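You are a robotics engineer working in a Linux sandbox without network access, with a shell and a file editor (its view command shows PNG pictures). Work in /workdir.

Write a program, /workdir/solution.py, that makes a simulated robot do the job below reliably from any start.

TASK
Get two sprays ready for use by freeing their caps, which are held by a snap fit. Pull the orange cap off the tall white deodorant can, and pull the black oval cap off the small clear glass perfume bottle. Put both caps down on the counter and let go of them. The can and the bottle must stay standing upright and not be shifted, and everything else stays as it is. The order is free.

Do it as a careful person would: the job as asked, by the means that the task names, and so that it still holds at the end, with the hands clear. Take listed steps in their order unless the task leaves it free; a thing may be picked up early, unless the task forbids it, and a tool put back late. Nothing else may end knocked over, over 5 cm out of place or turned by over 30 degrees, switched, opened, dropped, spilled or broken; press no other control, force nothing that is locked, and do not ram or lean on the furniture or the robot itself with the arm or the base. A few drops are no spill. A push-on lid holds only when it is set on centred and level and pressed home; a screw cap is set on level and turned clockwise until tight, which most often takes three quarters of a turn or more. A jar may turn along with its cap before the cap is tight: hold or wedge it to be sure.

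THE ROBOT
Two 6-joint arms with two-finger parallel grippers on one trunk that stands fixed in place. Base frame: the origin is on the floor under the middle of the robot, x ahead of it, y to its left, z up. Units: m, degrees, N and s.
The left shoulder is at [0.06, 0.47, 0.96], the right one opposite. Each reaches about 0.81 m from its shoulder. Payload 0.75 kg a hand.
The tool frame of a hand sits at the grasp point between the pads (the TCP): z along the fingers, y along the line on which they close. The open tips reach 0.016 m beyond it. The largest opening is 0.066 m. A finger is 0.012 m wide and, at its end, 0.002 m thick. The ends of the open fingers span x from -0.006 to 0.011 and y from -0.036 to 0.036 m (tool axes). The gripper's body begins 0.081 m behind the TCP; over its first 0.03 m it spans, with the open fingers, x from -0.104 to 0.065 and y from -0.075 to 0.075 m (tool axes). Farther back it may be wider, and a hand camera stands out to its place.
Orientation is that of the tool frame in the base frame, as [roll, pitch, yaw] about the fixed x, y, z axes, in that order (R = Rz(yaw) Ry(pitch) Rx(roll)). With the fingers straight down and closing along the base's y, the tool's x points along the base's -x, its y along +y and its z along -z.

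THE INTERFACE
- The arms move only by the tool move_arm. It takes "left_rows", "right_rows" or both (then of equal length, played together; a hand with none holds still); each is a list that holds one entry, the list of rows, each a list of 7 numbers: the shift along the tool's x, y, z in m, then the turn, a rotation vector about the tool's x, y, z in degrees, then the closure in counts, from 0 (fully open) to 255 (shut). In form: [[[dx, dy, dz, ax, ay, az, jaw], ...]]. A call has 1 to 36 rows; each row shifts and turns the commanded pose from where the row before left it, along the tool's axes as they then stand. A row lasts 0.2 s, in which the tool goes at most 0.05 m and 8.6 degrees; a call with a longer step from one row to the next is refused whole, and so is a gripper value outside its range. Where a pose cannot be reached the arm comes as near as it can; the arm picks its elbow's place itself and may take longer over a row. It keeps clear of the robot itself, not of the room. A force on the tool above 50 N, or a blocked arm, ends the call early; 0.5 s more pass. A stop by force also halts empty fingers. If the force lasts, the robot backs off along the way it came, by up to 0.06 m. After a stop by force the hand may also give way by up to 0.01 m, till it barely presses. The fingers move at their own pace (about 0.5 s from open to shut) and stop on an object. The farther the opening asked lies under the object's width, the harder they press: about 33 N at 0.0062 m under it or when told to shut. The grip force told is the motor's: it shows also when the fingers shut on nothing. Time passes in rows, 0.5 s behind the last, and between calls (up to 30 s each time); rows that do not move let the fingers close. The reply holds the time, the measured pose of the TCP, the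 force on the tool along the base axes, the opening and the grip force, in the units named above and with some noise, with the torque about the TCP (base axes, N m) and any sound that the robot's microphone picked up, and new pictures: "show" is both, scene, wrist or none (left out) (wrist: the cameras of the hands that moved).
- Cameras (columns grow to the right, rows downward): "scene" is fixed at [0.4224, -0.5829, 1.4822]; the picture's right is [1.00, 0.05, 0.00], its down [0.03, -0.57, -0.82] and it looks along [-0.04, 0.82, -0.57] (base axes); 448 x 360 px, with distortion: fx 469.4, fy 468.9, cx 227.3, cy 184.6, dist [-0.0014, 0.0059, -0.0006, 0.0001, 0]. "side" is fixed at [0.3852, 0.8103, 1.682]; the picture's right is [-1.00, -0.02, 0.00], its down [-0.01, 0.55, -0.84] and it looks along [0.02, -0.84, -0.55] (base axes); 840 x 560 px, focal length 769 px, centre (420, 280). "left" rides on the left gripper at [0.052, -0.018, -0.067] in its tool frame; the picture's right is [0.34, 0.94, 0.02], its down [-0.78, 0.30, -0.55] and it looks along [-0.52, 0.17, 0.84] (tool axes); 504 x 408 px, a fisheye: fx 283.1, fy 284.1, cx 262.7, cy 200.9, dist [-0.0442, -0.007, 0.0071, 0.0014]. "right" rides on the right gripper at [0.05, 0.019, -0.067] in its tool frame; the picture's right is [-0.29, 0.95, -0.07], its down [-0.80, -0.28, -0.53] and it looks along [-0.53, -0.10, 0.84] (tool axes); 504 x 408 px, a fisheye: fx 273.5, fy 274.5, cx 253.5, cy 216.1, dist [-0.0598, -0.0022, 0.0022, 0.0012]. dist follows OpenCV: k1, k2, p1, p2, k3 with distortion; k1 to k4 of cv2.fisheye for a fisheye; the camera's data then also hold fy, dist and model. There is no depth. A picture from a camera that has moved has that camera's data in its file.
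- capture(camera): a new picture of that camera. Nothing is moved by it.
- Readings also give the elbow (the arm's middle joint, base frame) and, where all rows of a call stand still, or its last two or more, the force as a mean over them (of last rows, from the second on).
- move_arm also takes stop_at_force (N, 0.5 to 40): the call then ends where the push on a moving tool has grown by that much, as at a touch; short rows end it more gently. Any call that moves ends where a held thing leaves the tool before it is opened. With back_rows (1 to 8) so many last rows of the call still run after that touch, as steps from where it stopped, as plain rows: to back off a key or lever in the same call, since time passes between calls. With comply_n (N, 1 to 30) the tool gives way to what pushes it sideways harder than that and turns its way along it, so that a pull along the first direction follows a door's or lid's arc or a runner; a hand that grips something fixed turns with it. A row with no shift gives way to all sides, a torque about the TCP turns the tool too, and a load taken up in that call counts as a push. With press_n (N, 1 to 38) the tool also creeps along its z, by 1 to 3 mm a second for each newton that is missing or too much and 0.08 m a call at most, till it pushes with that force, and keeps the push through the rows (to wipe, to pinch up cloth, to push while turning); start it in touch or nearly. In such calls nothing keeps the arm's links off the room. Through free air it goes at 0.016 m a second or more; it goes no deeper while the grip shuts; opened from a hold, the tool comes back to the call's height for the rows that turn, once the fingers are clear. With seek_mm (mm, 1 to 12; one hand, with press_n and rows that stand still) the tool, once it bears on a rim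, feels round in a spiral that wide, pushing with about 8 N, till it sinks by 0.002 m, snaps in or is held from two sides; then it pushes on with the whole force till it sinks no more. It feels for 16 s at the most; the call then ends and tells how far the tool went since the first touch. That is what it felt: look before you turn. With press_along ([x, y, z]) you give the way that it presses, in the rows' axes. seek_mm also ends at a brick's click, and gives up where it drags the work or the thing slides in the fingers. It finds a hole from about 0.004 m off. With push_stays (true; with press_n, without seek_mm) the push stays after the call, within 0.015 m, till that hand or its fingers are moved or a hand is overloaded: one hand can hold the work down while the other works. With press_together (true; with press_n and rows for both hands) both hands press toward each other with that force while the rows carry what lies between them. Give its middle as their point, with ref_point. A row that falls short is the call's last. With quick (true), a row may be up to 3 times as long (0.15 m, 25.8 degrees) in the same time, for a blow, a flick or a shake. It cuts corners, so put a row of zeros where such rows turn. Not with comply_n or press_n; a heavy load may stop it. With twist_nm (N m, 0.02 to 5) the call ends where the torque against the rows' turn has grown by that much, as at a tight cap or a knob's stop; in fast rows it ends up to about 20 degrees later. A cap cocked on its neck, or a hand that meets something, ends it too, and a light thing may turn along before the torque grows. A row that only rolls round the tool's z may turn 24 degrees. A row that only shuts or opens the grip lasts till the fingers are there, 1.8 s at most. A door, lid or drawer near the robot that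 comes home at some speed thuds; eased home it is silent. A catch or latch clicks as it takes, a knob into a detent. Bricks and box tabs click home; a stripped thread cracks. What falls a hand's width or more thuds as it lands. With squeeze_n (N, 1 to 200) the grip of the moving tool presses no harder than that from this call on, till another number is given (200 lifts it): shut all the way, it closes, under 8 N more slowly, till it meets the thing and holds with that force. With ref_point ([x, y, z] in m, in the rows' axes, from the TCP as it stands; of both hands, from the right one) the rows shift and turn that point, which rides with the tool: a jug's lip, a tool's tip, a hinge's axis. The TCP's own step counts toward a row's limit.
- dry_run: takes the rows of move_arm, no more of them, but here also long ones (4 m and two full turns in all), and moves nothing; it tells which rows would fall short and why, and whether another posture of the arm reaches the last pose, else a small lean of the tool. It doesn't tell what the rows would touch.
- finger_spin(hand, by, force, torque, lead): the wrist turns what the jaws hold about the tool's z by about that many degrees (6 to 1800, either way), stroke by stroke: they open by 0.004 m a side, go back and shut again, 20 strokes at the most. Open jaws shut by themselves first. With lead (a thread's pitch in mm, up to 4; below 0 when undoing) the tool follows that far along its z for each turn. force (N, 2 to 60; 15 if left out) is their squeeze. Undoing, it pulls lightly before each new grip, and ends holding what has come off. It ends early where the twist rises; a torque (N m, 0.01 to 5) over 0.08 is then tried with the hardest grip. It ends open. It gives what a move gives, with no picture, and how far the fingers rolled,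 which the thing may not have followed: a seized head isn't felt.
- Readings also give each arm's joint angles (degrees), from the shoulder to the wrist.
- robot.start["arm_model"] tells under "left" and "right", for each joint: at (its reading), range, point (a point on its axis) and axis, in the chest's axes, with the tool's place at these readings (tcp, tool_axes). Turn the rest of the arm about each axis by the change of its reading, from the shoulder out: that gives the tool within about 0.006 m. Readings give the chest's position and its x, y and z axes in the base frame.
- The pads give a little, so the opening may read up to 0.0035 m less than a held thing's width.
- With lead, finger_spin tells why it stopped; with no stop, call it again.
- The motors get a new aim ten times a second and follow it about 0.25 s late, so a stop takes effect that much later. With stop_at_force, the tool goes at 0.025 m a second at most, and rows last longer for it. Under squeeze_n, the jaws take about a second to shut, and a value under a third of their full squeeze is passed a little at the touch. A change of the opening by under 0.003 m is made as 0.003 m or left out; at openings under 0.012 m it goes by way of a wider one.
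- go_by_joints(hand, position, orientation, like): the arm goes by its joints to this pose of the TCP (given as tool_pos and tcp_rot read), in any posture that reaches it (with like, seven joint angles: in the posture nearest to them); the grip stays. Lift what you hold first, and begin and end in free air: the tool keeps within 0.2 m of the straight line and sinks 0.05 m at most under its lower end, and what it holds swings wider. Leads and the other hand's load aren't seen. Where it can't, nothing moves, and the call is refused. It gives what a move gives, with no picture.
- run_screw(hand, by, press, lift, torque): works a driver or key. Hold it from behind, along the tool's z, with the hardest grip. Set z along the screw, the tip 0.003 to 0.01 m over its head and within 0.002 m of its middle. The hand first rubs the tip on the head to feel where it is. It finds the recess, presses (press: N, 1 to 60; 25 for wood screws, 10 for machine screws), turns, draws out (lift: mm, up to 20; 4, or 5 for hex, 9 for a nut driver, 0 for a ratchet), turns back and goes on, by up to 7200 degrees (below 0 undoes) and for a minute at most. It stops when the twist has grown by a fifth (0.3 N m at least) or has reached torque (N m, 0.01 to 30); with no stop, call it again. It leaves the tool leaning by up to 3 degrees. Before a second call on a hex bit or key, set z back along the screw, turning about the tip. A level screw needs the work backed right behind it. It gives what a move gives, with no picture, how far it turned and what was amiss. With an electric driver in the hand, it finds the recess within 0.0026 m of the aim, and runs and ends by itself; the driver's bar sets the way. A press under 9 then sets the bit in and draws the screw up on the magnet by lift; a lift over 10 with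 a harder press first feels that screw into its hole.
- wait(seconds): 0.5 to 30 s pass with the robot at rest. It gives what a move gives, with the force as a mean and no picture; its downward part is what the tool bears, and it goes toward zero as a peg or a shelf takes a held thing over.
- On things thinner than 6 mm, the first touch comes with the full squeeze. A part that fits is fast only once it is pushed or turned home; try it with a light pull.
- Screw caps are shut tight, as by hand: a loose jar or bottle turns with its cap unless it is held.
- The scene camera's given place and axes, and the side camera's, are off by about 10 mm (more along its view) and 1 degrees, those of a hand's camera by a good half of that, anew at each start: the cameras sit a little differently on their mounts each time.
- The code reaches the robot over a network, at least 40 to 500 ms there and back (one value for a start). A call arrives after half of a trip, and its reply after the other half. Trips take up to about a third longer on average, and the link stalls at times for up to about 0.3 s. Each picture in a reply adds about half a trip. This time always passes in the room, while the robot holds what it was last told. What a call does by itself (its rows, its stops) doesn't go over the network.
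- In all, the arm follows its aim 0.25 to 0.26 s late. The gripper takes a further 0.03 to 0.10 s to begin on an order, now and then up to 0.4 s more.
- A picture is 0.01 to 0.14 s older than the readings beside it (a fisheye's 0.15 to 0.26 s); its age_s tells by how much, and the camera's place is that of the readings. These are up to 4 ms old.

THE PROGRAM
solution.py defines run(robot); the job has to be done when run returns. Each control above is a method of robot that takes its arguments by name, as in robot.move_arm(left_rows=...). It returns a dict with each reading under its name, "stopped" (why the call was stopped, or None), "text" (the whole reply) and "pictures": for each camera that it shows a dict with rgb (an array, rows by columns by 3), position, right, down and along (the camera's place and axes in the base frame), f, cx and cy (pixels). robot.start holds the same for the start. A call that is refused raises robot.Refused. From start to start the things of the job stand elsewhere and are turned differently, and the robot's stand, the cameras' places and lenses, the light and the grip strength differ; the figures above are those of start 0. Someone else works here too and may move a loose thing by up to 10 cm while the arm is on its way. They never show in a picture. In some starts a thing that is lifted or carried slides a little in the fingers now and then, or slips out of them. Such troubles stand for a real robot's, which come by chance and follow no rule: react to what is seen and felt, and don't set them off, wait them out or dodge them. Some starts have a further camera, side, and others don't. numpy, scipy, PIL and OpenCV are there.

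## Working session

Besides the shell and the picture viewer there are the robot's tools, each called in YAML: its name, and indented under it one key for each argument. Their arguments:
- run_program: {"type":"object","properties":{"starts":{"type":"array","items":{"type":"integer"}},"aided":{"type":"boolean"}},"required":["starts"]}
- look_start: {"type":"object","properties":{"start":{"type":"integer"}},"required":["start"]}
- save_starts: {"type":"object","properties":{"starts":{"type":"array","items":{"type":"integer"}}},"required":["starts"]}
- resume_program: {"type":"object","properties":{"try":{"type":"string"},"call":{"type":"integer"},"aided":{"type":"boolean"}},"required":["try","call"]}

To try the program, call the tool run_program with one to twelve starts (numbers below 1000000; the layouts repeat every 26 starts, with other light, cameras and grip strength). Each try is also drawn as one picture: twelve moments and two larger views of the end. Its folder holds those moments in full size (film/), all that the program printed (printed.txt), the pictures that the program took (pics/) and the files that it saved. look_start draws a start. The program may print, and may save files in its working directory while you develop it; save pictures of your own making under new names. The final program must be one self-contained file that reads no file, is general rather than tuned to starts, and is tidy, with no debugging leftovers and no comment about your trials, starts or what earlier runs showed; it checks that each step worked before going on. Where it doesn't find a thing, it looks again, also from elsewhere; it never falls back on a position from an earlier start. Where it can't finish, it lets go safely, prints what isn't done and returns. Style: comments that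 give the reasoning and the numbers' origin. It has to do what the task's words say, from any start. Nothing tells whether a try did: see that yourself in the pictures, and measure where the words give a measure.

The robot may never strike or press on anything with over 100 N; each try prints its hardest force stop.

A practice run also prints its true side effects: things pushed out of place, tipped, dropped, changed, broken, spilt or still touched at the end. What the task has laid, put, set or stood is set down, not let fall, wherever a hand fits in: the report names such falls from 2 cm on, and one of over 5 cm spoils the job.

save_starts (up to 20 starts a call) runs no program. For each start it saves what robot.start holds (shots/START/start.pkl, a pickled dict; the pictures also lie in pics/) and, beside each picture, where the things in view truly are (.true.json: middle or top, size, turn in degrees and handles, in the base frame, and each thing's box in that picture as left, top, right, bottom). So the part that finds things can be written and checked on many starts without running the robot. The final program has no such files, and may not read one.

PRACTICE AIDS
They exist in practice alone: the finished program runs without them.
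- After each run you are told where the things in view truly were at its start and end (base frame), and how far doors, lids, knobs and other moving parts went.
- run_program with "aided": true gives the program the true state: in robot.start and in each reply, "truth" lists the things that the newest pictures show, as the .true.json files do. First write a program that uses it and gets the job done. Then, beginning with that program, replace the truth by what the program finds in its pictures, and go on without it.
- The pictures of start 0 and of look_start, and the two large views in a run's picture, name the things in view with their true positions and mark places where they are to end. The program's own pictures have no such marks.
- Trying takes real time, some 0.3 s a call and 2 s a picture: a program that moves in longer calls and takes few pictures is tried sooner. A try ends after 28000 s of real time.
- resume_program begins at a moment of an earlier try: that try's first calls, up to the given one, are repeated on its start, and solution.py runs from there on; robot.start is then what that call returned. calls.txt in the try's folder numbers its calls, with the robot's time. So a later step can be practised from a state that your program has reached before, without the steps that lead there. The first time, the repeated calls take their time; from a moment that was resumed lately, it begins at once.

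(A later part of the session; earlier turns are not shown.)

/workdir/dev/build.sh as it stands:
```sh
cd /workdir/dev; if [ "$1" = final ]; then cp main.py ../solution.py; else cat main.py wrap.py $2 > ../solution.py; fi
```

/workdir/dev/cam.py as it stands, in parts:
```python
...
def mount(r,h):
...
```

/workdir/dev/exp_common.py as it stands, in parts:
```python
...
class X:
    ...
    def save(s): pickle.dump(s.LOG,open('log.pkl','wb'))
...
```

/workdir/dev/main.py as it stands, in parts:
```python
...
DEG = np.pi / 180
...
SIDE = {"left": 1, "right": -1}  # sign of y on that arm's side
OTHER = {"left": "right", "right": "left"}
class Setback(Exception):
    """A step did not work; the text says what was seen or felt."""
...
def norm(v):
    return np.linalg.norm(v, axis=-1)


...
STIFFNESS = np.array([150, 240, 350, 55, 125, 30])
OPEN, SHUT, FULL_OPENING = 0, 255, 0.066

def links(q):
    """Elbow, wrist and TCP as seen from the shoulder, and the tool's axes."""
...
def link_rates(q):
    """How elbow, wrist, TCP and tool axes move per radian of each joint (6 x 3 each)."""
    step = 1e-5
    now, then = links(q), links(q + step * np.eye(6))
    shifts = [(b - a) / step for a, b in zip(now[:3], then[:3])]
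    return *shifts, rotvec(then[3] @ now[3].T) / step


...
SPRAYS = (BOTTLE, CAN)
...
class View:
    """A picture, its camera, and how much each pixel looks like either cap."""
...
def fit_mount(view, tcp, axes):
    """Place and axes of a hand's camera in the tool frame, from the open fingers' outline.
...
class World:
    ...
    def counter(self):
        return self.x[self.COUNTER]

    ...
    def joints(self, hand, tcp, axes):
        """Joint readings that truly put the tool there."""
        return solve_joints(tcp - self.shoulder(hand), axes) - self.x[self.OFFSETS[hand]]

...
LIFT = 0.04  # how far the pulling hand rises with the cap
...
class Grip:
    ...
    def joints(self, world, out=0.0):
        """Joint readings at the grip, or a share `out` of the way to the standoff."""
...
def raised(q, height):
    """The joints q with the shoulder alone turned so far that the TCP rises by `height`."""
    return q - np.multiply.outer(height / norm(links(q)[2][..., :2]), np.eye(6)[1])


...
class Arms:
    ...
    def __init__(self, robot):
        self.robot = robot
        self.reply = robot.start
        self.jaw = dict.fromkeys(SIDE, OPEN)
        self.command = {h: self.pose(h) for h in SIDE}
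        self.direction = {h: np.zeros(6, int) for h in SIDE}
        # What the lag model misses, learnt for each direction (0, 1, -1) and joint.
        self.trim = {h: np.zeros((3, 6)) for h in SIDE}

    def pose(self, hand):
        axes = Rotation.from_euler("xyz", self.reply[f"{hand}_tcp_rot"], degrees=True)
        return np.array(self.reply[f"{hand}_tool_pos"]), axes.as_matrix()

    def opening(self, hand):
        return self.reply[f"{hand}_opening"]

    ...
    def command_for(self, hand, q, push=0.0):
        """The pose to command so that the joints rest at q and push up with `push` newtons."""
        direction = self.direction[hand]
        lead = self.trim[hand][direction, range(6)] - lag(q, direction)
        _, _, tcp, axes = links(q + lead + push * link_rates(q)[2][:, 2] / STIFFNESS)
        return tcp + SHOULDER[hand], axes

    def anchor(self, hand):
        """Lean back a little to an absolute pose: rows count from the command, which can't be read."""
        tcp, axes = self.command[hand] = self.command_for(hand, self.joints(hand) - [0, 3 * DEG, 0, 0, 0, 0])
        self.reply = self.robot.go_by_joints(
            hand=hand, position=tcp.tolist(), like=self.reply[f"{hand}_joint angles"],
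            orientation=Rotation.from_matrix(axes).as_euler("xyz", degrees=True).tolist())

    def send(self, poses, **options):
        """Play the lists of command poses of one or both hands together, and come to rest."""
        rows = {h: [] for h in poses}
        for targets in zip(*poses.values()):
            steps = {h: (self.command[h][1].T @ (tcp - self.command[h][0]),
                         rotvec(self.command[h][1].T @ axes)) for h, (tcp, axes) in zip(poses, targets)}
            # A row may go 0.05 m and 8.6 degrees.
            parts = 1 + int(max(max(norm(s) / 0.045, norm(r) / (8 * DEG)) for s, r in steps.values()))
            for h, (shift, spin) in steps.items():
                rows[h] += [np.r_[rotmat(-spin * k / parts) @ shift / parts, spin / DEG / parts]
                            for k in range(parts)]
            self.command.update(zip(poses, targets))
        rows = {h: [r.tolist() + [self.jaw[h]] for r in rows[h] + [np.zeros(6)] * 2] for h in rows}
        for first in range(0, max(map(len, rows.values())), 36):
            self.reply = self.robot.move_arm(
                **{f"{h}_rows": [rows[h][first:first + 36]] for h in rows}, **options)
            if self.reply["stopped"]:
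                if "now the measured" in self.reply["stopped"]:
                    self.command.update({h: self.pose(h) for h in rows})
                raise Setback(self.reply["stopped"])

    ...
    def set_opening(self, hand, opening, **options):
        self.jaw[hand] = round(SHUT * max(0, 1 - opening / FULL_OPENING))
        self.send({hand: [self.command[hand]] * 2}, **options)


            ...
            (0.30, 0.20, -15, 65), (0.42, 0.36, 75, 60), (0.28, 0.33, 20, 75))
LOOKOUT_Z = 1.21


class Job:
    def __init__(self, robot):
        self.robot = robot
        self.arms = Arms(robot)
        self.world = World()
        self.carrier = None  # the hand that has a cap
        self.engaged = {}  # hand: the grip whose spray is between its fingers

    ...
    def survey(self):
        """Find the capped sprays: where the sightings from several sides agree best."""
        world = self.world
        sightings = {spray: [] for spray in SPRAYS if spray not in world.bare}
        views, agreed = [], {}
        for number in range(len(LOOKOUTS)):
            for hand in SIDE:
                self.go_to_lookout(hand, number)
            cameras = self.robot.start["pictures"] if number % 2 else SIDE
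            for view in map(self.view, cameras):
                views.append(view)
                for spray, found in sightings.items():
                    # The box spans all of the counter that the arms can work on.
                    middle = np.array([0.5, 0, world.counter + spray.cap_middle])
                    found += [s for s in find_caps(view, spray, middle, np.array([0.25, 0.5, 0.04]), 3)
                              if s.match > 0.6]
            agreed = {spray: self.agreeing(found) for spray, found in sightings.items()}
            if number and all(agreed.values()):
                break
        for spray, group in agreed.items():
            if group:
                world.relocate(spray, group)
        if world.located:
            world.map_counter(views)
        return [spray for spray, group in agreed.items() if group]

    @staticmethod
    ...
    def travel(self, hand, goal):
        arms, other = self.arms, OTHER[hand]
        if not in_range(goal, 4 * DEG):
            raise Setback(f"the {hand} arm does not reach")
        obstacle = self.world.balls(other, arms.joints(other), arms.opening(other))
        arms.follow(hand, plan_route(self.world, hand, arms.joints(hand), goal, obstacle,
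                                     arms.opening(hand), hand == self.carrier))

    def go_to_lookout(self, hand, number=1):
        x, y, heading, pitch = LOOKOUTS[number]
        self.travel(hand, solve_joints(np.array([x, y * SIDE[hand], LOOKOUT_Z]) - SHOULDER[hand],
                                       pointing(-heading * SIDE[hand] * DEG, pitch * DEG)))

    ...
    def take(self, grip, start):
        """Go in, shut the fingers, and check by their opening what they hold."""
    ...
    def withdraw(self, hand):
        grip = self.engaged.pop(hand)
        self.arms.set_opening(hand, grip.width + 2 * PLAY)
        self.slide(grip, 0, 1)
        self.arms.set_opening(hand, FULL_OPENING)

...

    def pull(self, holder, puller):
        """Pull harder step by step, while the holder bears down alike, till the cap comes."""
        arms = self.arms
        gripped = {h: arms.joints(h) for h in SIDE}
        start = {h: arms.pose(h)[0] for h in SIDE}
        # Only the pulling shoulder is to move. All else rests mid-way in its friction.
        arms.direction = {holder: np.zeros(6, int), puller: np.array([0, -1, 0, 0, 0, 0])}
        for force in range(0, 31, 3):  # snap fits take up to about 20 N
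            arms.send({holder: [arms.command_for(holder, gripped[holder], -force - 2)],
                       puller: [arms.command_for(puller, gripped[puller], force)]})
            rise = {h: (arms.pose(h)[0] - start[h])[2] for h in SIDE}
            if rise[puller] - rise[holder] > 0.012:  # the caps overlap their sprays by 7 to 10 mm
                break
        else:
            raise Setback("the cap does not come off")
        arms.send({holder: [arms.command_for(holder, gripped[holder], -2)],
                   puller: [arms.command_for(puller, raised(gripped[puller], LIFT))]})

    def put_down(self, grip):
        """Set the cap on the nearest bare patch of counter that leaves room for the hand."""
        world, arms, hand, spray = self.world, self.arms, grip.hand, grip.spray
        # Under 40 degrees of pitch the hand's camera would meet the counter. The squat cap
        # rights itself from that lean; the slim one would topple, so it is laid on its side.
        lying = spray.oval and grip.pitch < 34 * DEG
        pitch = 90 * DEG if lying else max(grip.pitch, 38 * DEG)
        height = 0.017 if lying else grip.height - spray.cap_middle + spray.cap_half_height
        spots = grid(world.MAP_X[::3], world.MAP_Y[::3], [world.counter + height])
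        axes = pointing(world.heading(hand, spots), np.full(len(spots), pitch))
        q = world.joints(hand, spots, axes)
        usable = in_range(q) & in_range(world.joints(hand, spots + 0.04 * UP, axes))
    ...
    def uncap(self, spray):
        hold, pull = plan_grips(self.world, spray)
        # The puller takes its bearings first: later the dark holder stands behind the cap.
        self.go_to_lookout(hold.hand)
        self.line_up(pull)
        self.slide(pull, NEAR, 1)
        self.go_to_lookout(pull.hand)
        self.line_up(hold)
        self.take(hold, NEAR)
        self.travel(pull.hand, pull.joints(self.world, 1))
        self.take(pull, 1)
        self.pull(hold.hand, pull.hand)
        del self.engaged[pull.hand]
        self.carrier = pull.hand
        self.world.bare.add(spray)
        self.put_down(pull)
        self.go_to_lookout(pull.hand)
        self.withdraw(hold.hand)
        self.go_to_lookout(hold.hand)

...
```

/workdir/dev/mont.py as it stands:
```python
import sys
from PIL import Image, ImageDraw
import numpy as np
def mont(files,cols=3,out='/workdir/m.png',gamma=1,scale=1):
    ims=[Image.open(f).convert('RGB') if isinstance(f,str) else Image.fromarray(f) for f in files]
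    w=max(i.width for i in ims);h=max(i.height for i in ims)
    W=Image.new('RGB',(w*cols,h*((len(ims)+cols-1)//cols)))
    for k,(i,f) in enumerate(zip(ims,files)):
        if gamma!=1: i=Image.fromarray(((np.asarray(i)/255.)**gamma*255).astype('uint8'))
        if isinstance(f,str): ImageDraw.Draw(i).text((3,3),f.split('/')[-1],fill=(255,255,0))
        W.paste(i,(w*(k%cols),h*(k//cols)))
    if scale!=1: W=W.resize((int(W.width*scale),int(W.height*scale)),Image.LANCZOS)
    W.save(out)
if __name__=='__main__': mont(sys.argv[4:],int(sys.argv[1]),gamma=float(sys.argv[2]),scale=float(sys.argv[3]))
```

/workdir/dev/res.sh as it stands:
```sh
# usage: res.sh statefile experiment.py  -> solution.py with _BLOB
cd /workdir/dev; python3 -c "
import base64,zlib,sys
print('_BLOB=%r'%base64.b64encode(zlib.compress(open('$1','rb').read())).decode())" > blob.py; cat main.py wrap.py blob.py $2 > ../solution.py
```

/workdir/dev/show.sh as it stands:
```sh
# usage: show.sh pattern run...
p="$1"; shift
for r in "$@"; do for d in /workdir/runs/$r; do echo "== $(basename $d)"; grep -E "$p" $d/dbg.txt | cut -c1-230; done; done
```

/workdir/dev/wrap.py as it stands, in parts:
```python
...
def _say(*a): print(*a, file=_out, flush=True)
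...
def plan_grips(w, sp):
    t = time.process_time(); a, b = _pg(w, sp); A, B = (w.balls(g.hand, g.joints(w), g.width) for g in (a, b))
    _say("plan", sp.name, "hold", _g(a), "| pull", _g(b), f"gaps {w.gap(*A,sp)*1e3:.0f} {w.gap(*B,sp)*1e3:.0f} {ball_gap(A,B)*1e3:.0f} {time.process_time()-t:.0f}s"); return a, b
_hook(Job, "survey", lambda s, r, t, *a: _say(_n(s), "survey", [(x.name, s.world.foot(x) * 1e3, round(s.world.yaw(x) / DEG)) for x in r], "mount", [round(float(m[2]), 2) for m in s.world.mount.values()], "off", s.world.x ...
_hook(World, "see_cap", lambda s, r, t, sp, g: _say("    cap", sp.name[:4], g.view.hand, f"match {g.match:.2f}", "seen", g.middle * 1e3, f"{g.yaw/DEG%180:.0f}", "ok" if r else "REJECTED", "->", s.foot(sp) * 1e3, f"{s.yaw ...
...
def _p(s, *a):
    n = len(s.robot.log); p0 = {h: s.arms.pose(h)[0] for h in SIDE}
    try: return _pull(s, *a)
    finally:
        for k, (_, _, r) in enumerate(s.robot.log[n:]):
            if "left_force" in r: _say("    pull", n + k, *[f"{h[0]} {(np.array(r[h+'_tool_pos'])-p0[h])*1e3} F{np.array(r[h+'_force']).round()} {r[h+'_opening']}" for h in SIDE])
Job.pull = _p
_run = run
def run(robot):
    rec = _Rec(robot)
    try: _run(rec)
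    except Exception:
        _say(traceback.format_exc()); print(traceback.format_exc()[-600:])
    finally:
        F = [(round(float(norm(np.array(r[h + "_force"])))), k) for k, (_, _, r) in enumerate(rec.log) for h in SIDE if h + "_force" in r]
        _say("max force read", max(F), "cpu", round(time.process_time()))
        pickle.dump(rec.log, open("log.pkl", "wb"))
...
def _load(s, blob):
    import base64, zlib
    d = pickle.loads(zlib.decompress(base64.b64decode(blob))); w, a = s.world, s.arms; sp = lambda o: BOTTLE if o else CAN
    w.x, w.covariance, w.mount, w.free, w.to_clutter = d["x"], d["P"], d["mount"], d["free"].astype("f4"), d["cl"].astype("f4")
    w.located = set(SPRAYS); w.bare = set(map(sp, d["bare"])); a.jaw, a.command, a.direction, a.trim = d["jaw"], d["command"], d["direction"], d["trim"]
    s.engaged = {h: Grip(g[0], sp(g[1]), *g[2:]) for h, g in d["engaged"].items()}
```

```bash
cd /workdir/dev
python3 - <<'E'
s=open('main.py').read()
def sub(a,b,new):
    global s
    i=s.index(a); j=s.index(b,i); s=s[:i]+new+s[j:]
def rep(a,b):
    global s
    assert s.count(a)==1,(a,s.count(a)); s=s.replace(a,b)
rep('''        _, _, tcp, axes = links(q + lead + push * link_rates(q)[2][:, 2] / STIFFNESS)
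''','''        lead = lead + push * link_rates(q)[2][:, 2] / STIFFNESS
        _, _, tcp, axes = links(q + lead.clip(-MOST_LEAD, MOST_LEAD))
''')
rep('''OPEN, SHUT, FULL_OPENING''','''MOST_LEAD = 6.5 * DEG  # a joint that lags by more than 7 degrees counts as blocked
OPEN, SHUT, FULL_OPENING''')
rep('''            if self.reply["stopped"]:
''','''            self.heard += self.reply.get("heard") or ""
            if self.reply["stopped"]:
''')
rep('''        self.jaw = dict.fromkeys(SIDE, OPEN)
''','''        self.heard = ""
        self.jaw = dict.fromkeys(SIDE, OPEN)
''')
sub("    def pull(self","    def put_down",'''    def pull(self, holder, puller, forces):
        """Pull with one force after another while the holder bears down; True if the cap came."""
        arms = self.arms
        gripped = {h: arms.joints(h) for h in SIDE}
        start = {h: arms.pose(h)[0] for h in SIDE}
        # Only the pulling shoulder is to move. All else rests mid-way in its friction.
        arms.direction = {holder: np.zeros(6, int), puller: np.array([0, -1, 0, 0, 0, 0])}
        arms.heard, loose = "", False
        try:
            for force in forces:
                # The pulling arm's gears swallow a good quarter of the force.
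                arms.send({holder: [arms.command_for(holder, gripped[holder], -0.75 * force - 5)],
                           puller: [arms.command_for(puller, gripped[puller], force)]})
                rise = (arms.pose(puller)[0] - start[puller] - arms.pose(holder)[0] + start[holder])[2]
                loose = rise > 0.004 and force <= 6  # no pad slides under so light a pull
                if "pop" in arms.heard or rise > 0.004:
                    break
        except Setback as stop:
            print(f"The pull was {stop}.")
        freed = loose or "pop" in arms.heard
        if not freed:
            arms.direction[puller][1] = 0
        rest = raised(gripped[puller], LIFT) if freed else arms.joints(puller)
        arms.send({holder: [arms.command_for(holder, gripped[holder], -3)],
                   puller: [arms.command_for(puller, rest)]})
        return freed

''')
sub("        self.take(pull, 1)\n","def run(robot)",'''        for forces in PULLS:
            self.take(pull, 1)
            if self.pull(hold.hand, pull.hand, forces):
                break
            self.withdraw(pull.hand)
        else:
            raise Setback(f"the fingers keep sliding on the cap of the {spray.name}")
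        self.carried = self.engaged.pop(pull.hand)
        self.world.bare.add(spray)

    def clear_hands(self):
        """Put down what is carried, let go of the spray, the holder last, and lift both hands."""
        if self.carried:
            self.put_down(self.carried)
        for grip in sorted(self.engaged.values(), key=lambda grip: not grip.pulling):
            if OTHER[grip.hand] not in self.engaged:
                self.go_to_lookout(OTHER[grip.hand])
            self.withdraw(grip.hand)
        for hand in SIDE:
            self.go_to_lookout(hand)

    def attempt(self, step, *args):
        """Run a step and tell whether it worked."""
        try:
            step(*args)
        except (Setback, self.robot.Refused) as trouble:
            print(f"Setback: {trouble}.")
            return False
        return True

    def run(self):
        for hand in SIDE:
            view = View(self.robot.start["pictures"][hand])
            self.world.mount[hand] = fit_mount(view, *self.arms.pose(hand))
        for hand in SIDE:
            self.arms.anchor(hand)
        all_well = False
        for spray in SPRAYS * ATTEMPTS:
            if spray in self.world.bare:
                continue
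            all_well = (all_well or self.attempt(self.survey)) and self.attempt(self.uncap, spray)
            if not any(self.attempt(self.clear_hands) for _ in range(ATTEMPTS)):
                print("Not done: the hands are not clear.")
                break
        for spray in SPRAYS:
            if spray not in self.world.bare:
                print(f"Not done: the cap is still on the {spray.name}.")
            elif spray not in self.world.laid:
                print(f"Not done: the cap of the {spray.name} is off, but was not put on the counter.")


''')
rep('''        hold, pull = plan_grips(self.world, spray)
''','''        if spray not in self.world.located:
            raise Setback(f"the {spray.name} is not to be seen")
        hold, pull = plan_grips(self.world, spray)
''')
rep('''        return [spray for spray, group in agreed.items() if group]
''','')
rep("self.carrier = None  # the hand that has a cap","self.carried = None  # the grip on a cap that has come off")
rep("hand == self.carrier))","bool(self.carried and self.carried.hand == hand)))")
rep("        self.carrier = None\n","        self.carried = None\n")
rep('''LOOKOUT_Z = 1.21
''','''LOOKOUT_Z = 1.21
# Pulls in N at the motors. The first is no harder than needed. Pads creep under a long
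# load, so a cap on which they slide is taken anew and tugged briskly.
PULLS = (range(3, 43, 3), (9, 32), (9, 40), (9, 40))
ATTEMPTS = 3
''')
rep('''        # Under 40 degrees of pitch''','''        if arms.opening(hand) < 0.008:  # half of the slimmer cap
            self.carried = None
            arms.set_opening(hand, FULL_OPENING)
            raise Setback(f"the cap of the {spray.name} has slipped out of the fingers")
        # Under 40 degrees of pitch''')
open('main.py','w').write(s)
s=open('wrap.py').read()
rep("for x in r], \"mount\"","for x in s.world.located], \"mount\"")
rep('''        for k, (_, _, r) in enumerate(s.robot.log[n:]):
''','''        L = [r for _, _, r in s.robot.log[n:]]; r = L[max(len(L) - 2, 0)]
        _say("PULLED", s.engaged[a[1]].spray.name[:4], a[1], f"r {norm(links(s.arms.joints(a[1]))[2]):.2f} pitch {s.engaged[a[1]].pitch/DEG:.0f} ff", list(a[2])[max(len(L) - 2, 0)], s.arms.heard, "grip", r[a[1] + "_grip_force"], "open", L[0][a[1] + "_opening"], L[-1][a[1] + "_opening"], "holder drift", (s.arms.pose(a[0])[0] - p0[a[0]]) * 1e3)
        for k, (_, _, r) in enumerate(s.robot.log[n:]):
''')
open('wrap.py','w').write(s)
E
sh build.sh dev
```

```text
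(no output)
```

run_program:
  starts: [1,2,3,5,6,8,10,11]
  aided: true

```text
start 1: the program ran to its end; ended at 208 s after 87 calls; force stops 0; side effects: none; picture: runs/017_start1/film.png
truly, at the start (base frame, m): deodorant can middle [0.396, 0.055, 0.959], turned 173.0 degrees; small perfume bottle middle [0.435, -0.217, 0.895], turned -90.0 degrees; black perfume cap middle [0.435, -0.217, 0.942], turned -90.0 degrees; deodorant cap middle [0.396, 0.055, 1.061], turned 173.0 degrees; hairbrush middle [0.582, -0.129, 0.884], turned -118.0 degrees; yellow sponge middle [0.591, -0.361, 0.877]
truly, at the end (base frame, m): deodorant can middle [0.395, 0.056, 0.959], turned 173.0 degrees; small perfume bottle middle [0.435, -0.216, 0.895], turned -90.0 degrees; deodorant button middle [0.395, 0.056, 1.062], slid to -0.0 (shut 0.0, open 0.003); small perfume button middle [0.435, -0.216, 0.934], slid to -0.0 (shut 0.0, open 0.003); black perfume cap middle [0.532, 0.18, 0.873], turned -122.0 degrees; deodorant cap middle [0.396, -0.043, 0.882], turned 163.0 degrees; hairbrush middle [0.582, -0.129, 0.884], turned -118.0 degrees; yellow sponge middle [0.591, -0.361, 0.877]
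truly, parts that move: toothbrush button slides from 0 (shut) to 2 (open) mm: -0 at the start, -0 to -0 on the way, -0 at the end; mirror light button slides from 0 (shut) to 3 (open) mm: -0 at the start, -0 to -0 on the way, -0 at the end; left vanity cupboard door turns from 0 (shut) to 108 (open) degrees: 0 at the start, 0 to 0 on the way, 0 at the end; top vanity drawer slides from 0 (shut) to 575 (open) mm: 0 at the start, 0 to 0 on the way, 0 at the end; second vanity drawer slides from 0 (shut) to 575 (open) mm: 0 at the start, 0 to 0 on the way, 0 at the end; third vanity drawer slides from 0 (shut) to 575 (open) mm: 0 at the start, 0 to 0 on the way, 0 at the end; small perfume button slides from 0 (shut) to 3 (open) mm: -0 at the start, -0 to -0 on the way, -0 at the end; deodorant button slides from 0 (shut) to 3 (open) mm: -0 at the start, -0 to -0 on the way, -0 at the end

start 2: the program ran to its end; ended at 236 s after 88 calls; force stops 0; side effects: none; picture: runs/017_start2/film.png
truly, at the start (base frame, m): deodorant can middle [0.368, 0.006, 0.953], turned -83.0 degrees; small perfume bottle middle [0.463, -0.147, 0.89], turned -86.0 degrees; deodorant cap middle [0.368, 0.006, 1.055], turned -83.0 degrees; black perfume cap middle [0.463, -0.147, 0.937], turned -86.0 degrees
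truly, at the end (base frame, m): deodorant can middle [0.368, 0.006, 0.953], turned -84.0 degrees; small perfume bottle middle [0.464, -0.147, 0.89], turned -86.0 degrees; deodorant button middle [0.368, 0.006, 1.056], slid to -0.0 (shut 0.0, open 0.003); small perfume button middle [0.464, -0.147, 0.928], slid to -0.0 (shut 0.0, open 0.003); deodorant cap middle [0.44, -0.255, 0.876], turned -115.0 degrees; black perfume cap middle [0.507, 0.113, 0.867], turned 81.0 degrees; yellow sponge middle [0.616, -0.307, 0.872]
truly, parts that move: mirror light button slides from 0 (shut) to 3 (open) mm: -0 at the start, -0 to -0 on the way, -0 at the end; left vanity cupboard door turns from 0 (shut) to 108 (open) degrees: 0 at the start, 0 to 0 on the way, 0 at the end; toothbrush button slides from 0 (shut) to 2 (open) mm: -0 at the start, -0 to -0 on the way, -0 at the end; top vanity drawer slides from 0 (shut) to 575 (open) mm: 0 at the start, 0 to 0 on the way, 0 at the end; dryer switch slides from 0 (shut) to 16 (open) mm: -0 at the start, -0 to -0 on the way, -0 at the end; second vanity drawer slides from 0 (shut) to 575 (open) mm: 0 at the start, 0 to 0 on the way, 0 at the end; small perfume button slides from 0 (shut) to 3 (open) mm: -0 at the start, -0 to -0 on the way, -0 at the end; deodorant button slides from 0 (shut) to 3 (open) mm: -0 at the start, -0 to -0 on the way, -0 at the end

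start 3: the program ran to its end; ended at 422 s after 163 calls; force stops 2, the hardest at 50 N; side effects: none; picture: runs/017_start3/film.png
truly, at the start (base frame, m): deodorant can middle [0.588, 0.135, 0.956], turned -55.0 degrees; small perfume bottle middle [0.526, -0.128, 0.893], turned -87.0 degrees; black perfume cap middle [0.526, -0.128, 0.94], turned -87.0 degrees; deodorant cap middle [0.588, 0.135, 1.059], turned -55.0 degrees
truly, at the end (base frame, m): deodorant can middle [0.589, 0.135, 0.957], turned -55.0 degrees; small perfume bottle middle [0.526, -0.127, 0.893], turned -85.0 degrees; deodorant button middle [0.589, 0.135, 1.06], slid to -0.0 (shut 0.0, open 0.003); deodorant cap middle [0.524, 0.222, 0.879], turned -52.0 degrees; black perfume cap middle [0.454, 0.059, 0.871], turned -138.0 degrees
truly, parts that move: toothbrush button slides from 0 (shut) to 2 (open) mm: -0 at the start, -0 to -0 on the way, -0 at the end; top vanity drawer slides from 0 (shut) to 575 (open) mm: 0 at the start, 0 to 0 on the way, 0 at the end; left vanity cupboard door turns from 0 (shut) to 108 (open) degrees: 0 at the start, 0 to 0 on the way, 0 at the end; dryer switch slides from 0 (shut) to 16 (open) mm: -0 at the start, -0 to -0 on the way, -0 at the end; second vanity drawer slides from 0 (shut) to 575 (open) mm: 0 at the start, 0 to 0 on the way, 0 at the end; deodorant button slides from 0 (shut) to 3 (open) mm: -0 at the start, -0 to -0 on the way, -0 at the end
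Setback: stopped in row 2 (left hand): the force on the tool passed its limit at 50 N (the readings are from after the stop); the commanded pose is now the measured one.
The pull was stopped in row 3 (left hand): the force on the tool passed its limit at 50 N (the readings are from after the stop); the commanded pose is now the measured one.

start 5: the program ran to its end; ended at 373 s after 146 calls; force stops 1, the hardest at 50 N; side effects: none; picture: runs/017_start5/film.png
truly, at the start (base frame, m): deodorant can middle [0.456, 0.146, 0.958], turned 153.0 degrees; small perfume bottle middle [0.466, -0.186, 0.894], turned -103.0 degrees; deodorant cap middle [0.456, 0.146, 1.06], turned 153.0 degrees; black perfume cap middle [0.466, -0.186, 0.941], turned -103.0 degrees
truly, at the end (base frame, m): deodorant can middle [0.454, 0.146, 0.958], turned 153.0 degrees; small perfume bottle middle [0.467, -0.188, 0.894], turned -101.0 degrees; deodorant button middle [0.454, 0.146, 1.061], slid to -0.0 (shut 0.0, open 0.003); small perfume button middle [0.467, -0.188, 0.933], slid to -0.0 (shut 0.0, open 0.003); black perfume cap middle [0.482, 0.336, 0.872], turned -108.0 degrees; deodorant cap middle [0.575, 0.271, 0.881], turned 174.0 degrees
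truly, parts that move: top vanity drawer slides from 0 (shut) to 575 (open) mm: 0 at the start, 0 to 0 on the way, 0 at the end; left vanity cupboard door turns from 0 (shut) to 108 (open) degrees: 0 at the start, 0 to 0 on the way, 0 at the end; second vanity drawer slides from 0 (shut) to 575 (open) mm: 0 at the start, 0 to 0 on the way, 0 at the end; third vanity drawer slides from 0 (shut) to 575 (open) mm: 0 at the start, 0 to 0 on the way, 0 at the end; deodorant button slides from 0 (shut) to 3 (open) mm: -0 at the start, -0 to -0 on the way, -0 at the end; toothbrush button slides from 0 (shut) to 2 (open) mm: -0 at the start, -0 to -0 on the way, -0 at the end; small perfume button slides from 0 (shut) to 3 (open) mm: -0 at the start, -0 to -0 on the way, -0 at the end
Setback: stopped in row 2 (left hand): the force on the tool passed its limit at 50 N (the readings are from after the stop); the commanded pose is now the measured one.

start 6: the program ran to its end; ended at 240 s after 104 calls; force stops 0; side effects: none; picture: runs/017_start6/film.png
truly, at the start (base frame, m): deodorant can middle [0.347, 0.103, 0.949], turned 171.0 degrees; small perfume bottle middle [0.48, -0.094, 0.886], turned -91.0 degrees; deodorant cap middle [0.347, 0.103, 1.052], turned 171.0 degrees; black perfume cap middle [0.48, -0.094, 0.933], turned -91.0 degrees; hairbrush middle [0.603, 0.033, 0.875], turned -126.0 degrees
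truly, at the end (base frame, m): deodorant can middle [0.347, 0.1, 0.95], turned 169.0 degrees; small perfume bottle middle [0.481, -0.095, 0.886], turned -90.0 degrees; deodorant button middle [0.348, 0.1, 1.053], slid to -0.0 (shut 0.0, open 0.003); deodorant cap middle [0.458, 0.244, 0.872], turned -160.0 degrees; small perfume button middle [0.481, -0.095, 0.924], slid to -0.0 (shut 0.0, open 0.003); black perfume cap middle [0.499, 0.133, 0.864], turned 54.0 degrees; nail brush middle [0.573, 0.3, 0.872], turned -103.0 degrees
truly, parts that move: left vanity cupboard door turns from 0 (shut) to 108 (open) degrees: 0 at the start, 0 to 0 on the way, 0 at the end; small perfume button slides from 0 (shut) to 3 (open) mm: -0 at the start, -0 to -0 on the way, -0 at the end; second vanity drawer slides from 0 (shut) to 575 (open) mm: 0 at the start, 0 to 0 on the way, 0 at the end; dryer switch slides from 0 (shut) to 16 (open) mm: -0 at the start, -0 to -0 on the way, -0 at the end; third vanity drawer slides from 0 (shut) to 575 (open) mm: 0 at the start, 0 to 0 on the way, 0 at the end; deodorant button slides from 0 (shut) to 3 (open) mm: -0 at the start, -0 to -0 on the way, -0 at the end

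start 8: the program ran to its end; ended at 228 s after 90 calls; force stops 0; side effects: none; picture: runs/017_start8/film.png
truly, at the start (base frame, m): deodorant can middle [0.389, -0.004, 0.964], turned 67.0 degrees; small perfume bottle middle [0.458, -0.192, 0.9], turned -97.0 degrees; deodorant cap middle [0.389, -0.004, 1.066], turned 67.0 degrees; black perfume cap middle [0.458, -0.192, 0.947], turned -97.0 degrees
truly, at the end (base frame, m): deodorant can middle [0.389, -0.004, 0.964], turned 67.0 degrees; small perfume bottle middle [0.459, -0.192, 0.9], turned -96.0 degrees; deodorant button middle [0.389, -0.004, 1.067], slid to -0.0 (shut 0.0, open 0.003); small perfume button middle [0.459, -0.192, 0.939], slid to -0.0 (shut 0.0, open 0.003); deodorant cap middle [0.551, 0.265, 0.887], turned 97.0 degrees; black perfume cap middle [0.482, 0.128, 0.878], turned 49.0 degrees; yellow sponge middle [0.602, -0.38, 0.883]
truly, parts that move: mirror light button slides from 0 (shut) to 3 (open) mm: -0 at the start, -0 to -0 on the way, -0 at the end; dryer switch slides from 0 (shut) to 16 (open) mm: -0 at the start, -0 to -0 on the way, -0 at the end; small perfume button slides from 0 (shut) to 3 (open) mm: -0 at the start, -0 to -0 on the way, -0 at the end; deodorant button slides from 0 (shut) to 3 (open) mm: -0 at the start, -0 to -0 on the way, -0 at the end

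start 10: the program ran to its end; ended at 216 s after 94 calls; force stops 0; side effects: none; picture: runs/017_start10/film.png
truly, at the start (base frame, m): deodorant can middle [0.477, -0.009, 0.955], turned 6.0 degrees; small perfume bottle middle [0.437, -0.124, 0.892], turned -108.0 degrees; deodorant cap middle [0.477, -0.009, 1.057], turned 6.0 degrees; black perfume cap middle [0.437, -0.124, 0.939], turned -108.0 degrees; hairbrush middle [0.576, -0.127, 0.881], turned -88.0 degrees; yellow sponge middle [0.584, -0.321, 0.874]
truly, at the end (base frame, m): deodorant can middle [0.478, -0.008, 0.955], turned 6.0 degrees; small perfume bottle middle [0.436, -0.125, 0.892], turned -108.0 degrees; small perfume button middle [0.436, -0.125, 0.93], slid to -0.0 (shut 0.0, open 0.003); deodorant cap middle [0.37, -0.176, 0.878], turned 7.0 degrees; black perfume cap middle [0.453, -0.285, 0.883], turned -175.0 degrees; yellow sponge middle [0.584, -0.321, 0.874]; nail brush middle [0.604, 0.209, 0.878], turned -123.0 degrees; hairbrush middle [0.576, -0.127, 0.881], turned -88.0 degrees
truly, parts that move: left vanity cupboard door turns from 0 (shut) to 108 (open) degrees: 0 at the start, 0 to 0 on the way, 0 at the end; top vanity drawer slides from 0 (shut) to 575 (open) mm: 0 at the start, 0 to 0 on the way, 0 at the end; mirror light button slides from 0 (shut) to 3 (open) mm: -0 at the start, -0 to -0 on the way, -0 at the end; dryer switch slides from 0 (shut) to 16 (open) mm: -0 at the start, -0 to -0 on the way, -0 at the end; small perfume button slides from 0 (shut) to 3 (open) mm: -0 at the start, -0 to -0 on the way, -0 at the end

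start 11: the program ran to its end; ended at 316 s after 145 calls; force stops 1, the hardest at 50 N; side effects: none; picture: runs/017_start11/film.png
truly, at the start (base frame, m): deodorant can middle [0.54, 0.008, 0.957], turned 76.0 degrees; small perfume bottle middle [0.461, -0.129, 0.894], turned -75.0 degrees; black perfume cap middle [0.461, -0.129, 0.941], turned -75.0 degrees; deodorant cap middle [0.54, 0.008, 1.059], turned 76.0 degrees
truly, at the end (base frame, m): deodorant can middle [0.542, 0.007, 0.957], turned 76.0 degrees; small perfume bottle middle [0.462, -0.132, 0.894], turned -73.0 degrees; small perfume button middle [0.462, -0.132, 0.932], slid to -0.0 (shut 0.0, open 0.003); deodorant button middle [0.542, 0.007, 1.06], slid to -0.0 (shut 0.0, open 0.003); deodorant cap middle [0.422, 0.052, 0.88], turned 89.0 degrees; black perfume cap middle [0.553, 0.127, 0.885], turned -41.0 degrees; nail brush middle [0.626, 0.193, 0.88], turned -76.0 degrees
truly, parts that move: mirror light button slides from 0 (shut) to 3 (open) mm: -0 at the start, -0 to -0 on the way, -0 at the end; left vanity cupboard door turns from 0 (shut) to 108 (open) degrees: 0 at the start, 0 to 0 on the way, 0 at the end; toothbrush button slides from 0 (shut) to 2 (open) mm: -0 at the start, -0 to -0 on the way, -0 at the end; dryer switch slides from 0 (shut) to 16 (open) mm: -0 at the start, -0 to -0 on the way, -0 at the end; top vanity drawer slides from 0 (shut) to 575 (open) mm: 0 at the start, 0 to 0 on the way, 0 at the end; deodorant button slides from 0 (shut) to 3 (open) mm: -0 at the start, -0 to -0 on the way, -0 at the end; second vanity drawer slides from 0 (shut) to 575 (open) mm: 0 at the start, 0 to 0 on the way, 0 at the end; small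 perfume button slides from 0 (shut) to 3 (open) mm: -0 at the start, -0 to -0 on the way, -0 at the end
Setback: stopped in row 2 (left hand): the force on the tool passed its limit at 50 N (the readings are from after the stop); the commanded pose is now the measured one.
```

```bash
cd /workdir/dev; sh show.sh "PULLED|setback|max force|FAILED|REJ|stopped" 017*
```

```text
== 017_start1
PULLED perf left r 0.78 pitch 24 ff 6 pop grip 21.0 open 0.0188 0.0188 holder drift [-0.6  0.5 -0.3]
PULLED deod right r 0.63 pitch 56 ff 9 pop grip 19.6 open 0.0368 0.0368 holder drift [0.1 0.2 0. ]
max force read (44, 34) cpu 16
== 017_start10
PULLED perf right r 0.52 pitch 60 ff 12 pop grip 26.0 open 0.0176 0.0176 holder drift [ 0.5  0.5 -0.5]
PULLED deod right r 0.63 pitch 56 ff 15 pop grip 25.6 open 0.0355 0.0355 holder drift [ 0.   0.2 -0.3]
max force read (28, 82) cpu 17
== 017_start11
   !! 42 stops so far: 1, the hardest at 50 N | stopped in row 2 (left hand): the force on the tool passed its limit at 50 N (the readings are from after the stop); the commanded pose is now the measured one
PULLED perf left r 0.72 pitch 40 ff 24 pop grip 30.5 open 0.0173 0.0173 holder drift [ 1.2 -2.5  0.1]
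PULLED deod right r 0.68 pitch 48 ff 9 pop grip 29.6 open 0.0362 0.0362 holder drift [ 0.3 -0.2  3.8]
PULLED perf left r 0.72 pitch 44 ff 3  grip 29.9 open 0.017 0.017 holder drift [ 0.2 -0.1  0.3]
max force read (49, 38) cpu 24
== 017_start2
PULLED perf left r 0.73 pitch 24 ff 6 pop grip 33.0 open 0.0166 0.0166 holder drift [-0.1 -0.1 -0.2]
PULLED deod right r 0.57 pitch 68 ff 9 pop grip 32.4 open 0.036 0.036 holder drift [ 0.1 -0.1 -0.1]
max force read (35, 18) cpu 17
== 017_start3
   !! 44 stops so far: 1, the hardest at 50 N | stopped in row 2 (left hand): the force on the tool passed its limit at 50 N (the readings are from after the stop); the commanded pose is now the measured one
PULLED perf left r 0.76 pitch 16 ff 18 pop grip 23.2 open 0.0167 0.0167 holder drift [ 0.5 -1.6 -0.1]
#74 sight FAILED right
   !! 91 stops so far: 2, the hardest at 50 N | stopped in row 3 (left hand): the force on the tool passed its limit at 50 N (the readings are from after the stop); the commanded pose is now the measured one
PULLED deod left r 0.63 pitch 56 ff 12  grip 20.3 open 0.0381 0.0381 holder drift [0.4 0.1 2.9]
PULLED deod left r 0.63 pitch 56 ff 32 pop grip 22.4 open 0.0381 0.0381 holder drift [-0.6 -0.7  0.7]
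PULLED perf left r 0.76 pitch 16 ff 3  grip 22.6 open 0.0168 0.0168 holder drift [-1.1  0.1  0.8]
max force read (36, 41) cpu 21
== 017_start5
   !! 40 stops so far: 1, the hardest at 50 N | stopped in row 2 (left hand): the force on the tool passed its limit at 50 N (the readings are from after the stop); the commanded pose is now the measured one
PULLED perf left r 0.77 pitch 16 ff 18 pop grip 26.2 open 0.0182 0.0179 holder drift [-0.2 -1.3 -0.3]
PULLED deod left r 0.52 pitch 72 ff 24 pop grip 31.6 open 0.0367 0.0367 holder drift [-2.1  0.8 -1.1]
PULLED perf left r 0.77 pitch 16 ff 3  grip 31.5 open 0.0176 0.0176 holder drift [ 0.  -0.8  0.4]
max force read (43, 39) cpu 24
== 017_start6
PULLED perf left r 0.70 pitch 20 ff 18 pop grip 20.0 open 0.0161 0.0161 holder drift [ 0.  -1.2 -0.1]
PULLED deod left r 0.48 pitch 68 ff 24  grip 18.5 open 0.0376 0.0365 holder drift [-0.2 -1.9 -0.9]
PULLED deod left r 0.48 pitch 68 ff 32 pop grip 19.1 open 0.0374 0.0365 holder drift [ 0.3 -0.9 -1.6]
max force read (42, 36) cpu 16
== 017_start8
PULLED perf left r 0.76 pitch 20 ff 3 pop grip 32.6 open 0.0162 0.0162 holder drift [-1.  -0.1 -0.8]
#62 sight FAILED right
PULLED deod left r 0.58 pitch 48 ff 12 pop grip 31.8 open 0.0366 0.0366 holder drift [ 0.  -0.2  0. ]
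max force read (37, 16) cpu 17
```

```bash
cd /workdir/dev; sh show.sh "pull (3[5-9]|4[0-5]|8[5-9]|9[0-2]) |plan|FAILED|settle" 017_start3 | head -32; sh show.sh "pull (3[4-9]|4[0-2]) " 017_start11; python3 - <<'E'
import pickle,glob,numpy as np
from PIL import Image
fs=[]
for d,k in (('017_start3',74),('017_start8',62),('017_start3',72),('017_start8',60)):
    L=pickle.load(open(f'../runs/{d}/log.pkl','rb'))
    Image.fromarray(np.array(L[k][2]['pictures']['right']['rgb'],np.uint8)).save(f'/tmp/{d}_{k}.png')
E
python3 mont.py 4 0.7 0.75 /tmp/017_start*.png
```

```text
== 017_start3
plan perfume bottle hold right head 0 pitch 38 h 0.027 short 0.004 so 0 w 23.0 | pull left head -171 pitch 16 h 0.085 short 0.004 so 0 w 17.9 gaps 38 55 11 3s
#25 settle right 0.41 [ 0.4 -0.1  0.2] [-0.1 -0.2 -0.1] q [ 20.8  41.2  74.5  59.1  62.5 -96.5] [-18.2, -8.2, 1.8]
#35 settle left 1.55 [-0.  -0.3  4.7] [-0.2 -0.2 -0.2] q [-43.6  65.6  28.5 -67.   39.2  74.8] [-0.2, 0.9, 3.5]
    pull 38 l [ 0.5  0.8 -0.3] F[-18.  15. -10.] 0.0167 r [-0.1  0.4  0.2] F[8. 2. 6.] 0.0218
    pull 39 l [0.8 1.2 0.4] F[-21.  18. -11.] 0.0167 r [0.  0.3 1.3] F[-6. -2.  7.] 0.0218
    pull 40 l [0.5 0.5 1. ] F[ 10. -10. -16.] 0.0167 r [0.3 0.1 1.8] F[ 7.  3. 12.] 0.0218
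    pull 41 l [-0.1 -0.4  0.5] F[ 23. -20. -20.] 0.0167 r [-0.1 -0.8  1. ] F[-1.  1. 11.] 0.0218
    pull 42 l [-0.3 -0.7  0. ] F[ 18. -16. -23.] 0.0167 r [-0.3 -1.2  0.5] F[ 6.  3. 15.] 0.0218
    pull 43 l [ 1.8 -1.9 15.9] F[ 16. -13. -19.] 0.0167 r [ 0.2 -1.7 -0.1] F[ 5.  1. 16.] 0.0218
    pull 44 l [ 1.3 -2.3 16.8] F[10. -8. -1.] 0.0167 r [ 0.5 -1.6 -0.1] F[-2. -1. -0.] 0.0218
plan deodorant can hold right head 53 pitch 0 h 0.12 short 0.01 so 0 w 46.0 | pull left head -34 pitch 56 h 0.192 short 0.009 so 0 w 37.0 gaps 52 53 53 2s
#74 sight FAILED right
#77 settle right 0.06 [ 0.1 -0.   0.1] [-0.3  0.1 -0.3] q [  47.1   67.2   29.7  140.    10.3 -135.4] [0.1, 2.3, 2.1]
#85 settle left 0.50 [-1.   0.1 -0.7] [-0.1  0.2 -0.2] q [-32.   36.5  41.8  -0.1  70.7   2.8] [-0.4, 1.4, 3.4]
    pull 88 l [-0.6  0.8  1. ] F[ 10.  -8. -12.] 0.0381 r [-0.1  0.7  1.7] F[ 2. 10. -4.] 0.0449
    pull 89 l [-0.6  1.3  1.7] F[ 13.  -9. -10.] 0.0381 r [-1.   1.   2.4] F[ -2. -10.   8.] 0.0449
    pull 90 l [-0.6  0.8  2.7] F[  9.  -6. -16.] 0.0381 r [-1.   1.   3.7] F[-1. -3.  7.] 0.0449
    pull 91 l [0.1 0.9 3.6] F[ 3. -1. -0.] 0.0381 r [0.4 0.2 3.9] F[ 2.  7. -4.] 0.0449
    pull 92 l [0.  0.6 2.9] F[ -2.   0. -11.] 0.0381 r [0.4 0.1 2.9] F[  4.  16. -14.] 0.0449
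#97 settle left 0.89 [ 0.5  0.8 -2.1] [0.2 0.2 0.2] q [-32.   36.9  41.3   0.4  71.    2.4] [-23.4, 16.1, -8.8]
plan perfume bottle hold right head 0 pitch 38 h 0.027 short 0.004 so 0 w 23.0 | pull left head -176 pitch 16 h 0.085 short 0.007 so 0 w 17.6 gaps 38 58 14 3s
#135 settle right 0.69 [-0.9  0.1 -1.8] [-0.2  0.   0.2] q [ 20.4  43.5  70.2  57.2  67.2 -96.7] [0.1, -1.2, 3.8]
#142 settle left 0.68 [0.5 0.6 2. ] [ 0.2 -0.1 -0.1] q [-43.1  66.9  25.7 -65.1  41.3  72.9] [4.0, -3.5, 4.7]
== 017_start11
    pull 34 l [0.3 0.3 0.3] F[ 23. -33.  -3.] 0.0173 r [0.1 0.2 0. ] F[7. 3. 6.] 0.0219
    pull 35 l [0.  0.4 0.3] F[ 10. -13. -10.] 0.0173 r [ 0.   0.3 -0.1] F[5. 2. 7.] 0.0219
    pull 36 l [0.1 0.4 0.4] F[ 17. -24.  -9.] 0.0173 r [ 0.1  0.3 -0.1] F[ 8.  4. 10.] 0.0219
    pull 37 l [-0.2  0.6  0.3] F[ -9.  11. -22.] 0.0173 r [-0.1  0.4 -0.1] F[14.  6. 12.] 0.0219
    pull 38 l [ 0.9 -0.4  0.5] F[ 29. -38. -11.] 0.0173 r [ 0.6 -0.3 -0.3] F[13.  3. 15.] 0.0219
    pull 39 l [ 0.8 -0.4  0.5] F[ 20. -27. -16.] 0.0173 r [ 0.6 -0.4 -0.4] F[ 0. -1. 18.] 0.0219
    pull 40 l [ 0.8 -0.3  0.5] F[  0.   0. -26.] 0.0173 r [ 0.6 -0.4 -0.4] F[ 7.  2. 18.] 0.0219
    pull 41 l [ 3.2 -4.5 16.5] F[ 17. -23. -15.] 0.0173 r [ 1.4 -2.5 -0.7] F[-6. -2. 19.] 0.0219
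    pull 42 l [ 2.7 -4.2 21.5] F[-1.  1.  3.] 0.0173 r [ 1.2 -2.5  0.1] F[ 3. -0.  1.] 0.0219
```

View /workdir/m.png

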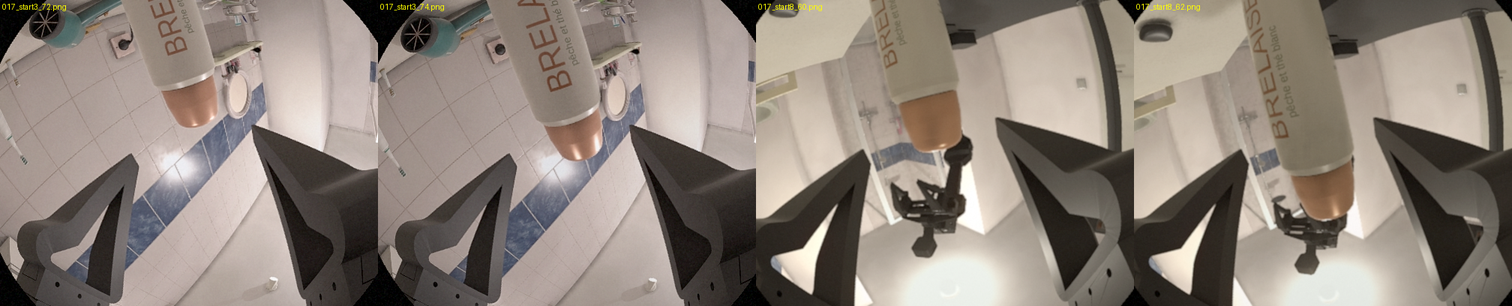

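```bash
cd /workdir/dev; python3 - <<'E'
import pickle,numpy as np
np.set_printoptions(precision=1,suppress=True,linewidth=200)
L=pickle.load(open('../runs/017_start11/log.pkl','rb'))
for k in range(27,44):
    n,kw,r=L[k]; rows=np.array(kw.get('left_rows',[[[0]*7]])[0])
    print(k,len(rows),rows[:,:3].sum(0)*1e3,rows[:,3:6].sum(0),r['left_force'],np.array(r.get('left_mean force',[0])),r['left_wrist_torque'],np.array(r['left_joint angles'])[[1,3,5]])
E
```

```text
27 1 [0. 0. 0.] [0 0 0] [10.4, -6.5, 9.5] [10.6 -6.7  9.3] [-0.3, -0.33, -0.08] [-17.2  83.6  85.6]
28 20 [-109.5 -138.   379.7] [ 18.2 -23.5  17.2] [-13.1, 19.1, -2.4] [-12.7  17.9  -2.6] [0.08, 0.11, -0.02] [34.6 65.  29.4]
29 4 [0. 0. 0.] [0. 0. 0.] [-11.0, 14.5, -0.2] [-11.6  15.6  -0.6] [0.41, 0.23, -0.11] [34.6 65.  29.2]
30 14 [ 4.5  0.8 59.3] [ 0.2  0.6 -0.1] [-18.3, 25.1, -2.9] [-18.1  25.2  -3.2] [-0.36, -0.23, 0.08] [48.  48.4 32.5]
31 3 [-0.6  4.  -0.6] [-0.3 -0.1 -0.1] [-19.2, 24.8, -3.8] [-19.   23.6  -3.2] [-0.28, -0.35, 0.12] [48.  48.2 32.9]
32 4 [0. 0. 0.] [0. 0. 0.] [-19.9, 23.9, 0.1] [-15.6  18.8  -0.2] [-0.13, -0.23, 0.1] [48.  48.2 32.9]
33 4 [0. 0. 0.] [0. 0. 0.] [-14.6, 18.2, -0.6] [-15.2  19.1  -0.1] [0.15, 0.22, -0.12] [48.  48.1 32.9]
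34 3 [-30.2  -5.5 -24.7] [ 0.2 -3.2  0.2] [23.2, -32.7, -2.6] [ 21.7 -29.7  -1.9] [0.46, 0.24, 0.03] [47.9 48.3 32.7]
35 3 [-7.6 -0.5 -4.6] [-0.  -0.9  0. ] [9.7, -12.6, -9.5] [ 11.4 -13.8  -8.2] [0.25, 0.22, -0.13] [47.9 48.4 32.7]
36 3 [-7.6 -0.5 -4.6] [-0.  -0.9  0. ] [17.4, -24.2, -9.1] [ 17.1 -23.3 -10.8] [0.08, -0.13, 0.14] [47.9 48.4 32.8]
37 3 [-7.6 -0.5 -4.6] [-0.  -0.9  0. ] [-8.8, 11.0, -21.8] [  3.3  -4.2 -17.2] [-0.51, -0.29, 0.03] [47.9 48.4 32.8]
38 3 [-7.6 -0.5 -4.5] [-0.  -0.9  0. ] [29.4, -38.1, -11.1] [ 27.8 -36.4 -10.7] [0.63, 0.41, -0.24] [47.9 48.5 32.1]
39 3 [-7.7 -0.5 -4.5] [-0.  -0.9  0. ] [20.4, -26.9, -16.3] [ 19.1 -25.1 -16.6] [0.58, 0.25, -0.2] [47.9 48.5 32.1]
40 3 [-6.5 -0.4 -3.6] [ 0.  -0.8  0. ] [0.4, 0.4, -26.0] [  2.7  -2.  -24.8] [-0.16, -0.03, -0.06] [47.9 48.6 32.1]
41 3 [-2.5 -0.1 -0.6] [-0.  -0.4 -0. ] [17.2, -23.3, -15.3] [ 17.  -22.3 -14.1] [0.53, 0.23, -0.09] [47.7 46.8 32. ]
42 3 [23.3  0.8  6.4] [0.  3.8 0.2] [-1.3, 0.7, 3.0] [0] [0.47, 0.21, -0.08] [47.3 46.9 31.9]
43 4 [0. 0. 0.] [0. 0. 0.] [-1.9, 1.1, 2.7] [-1.5  1.5  2.3] [0.43, 0.18, -0.08] [47.3 46.9 31.9]
```

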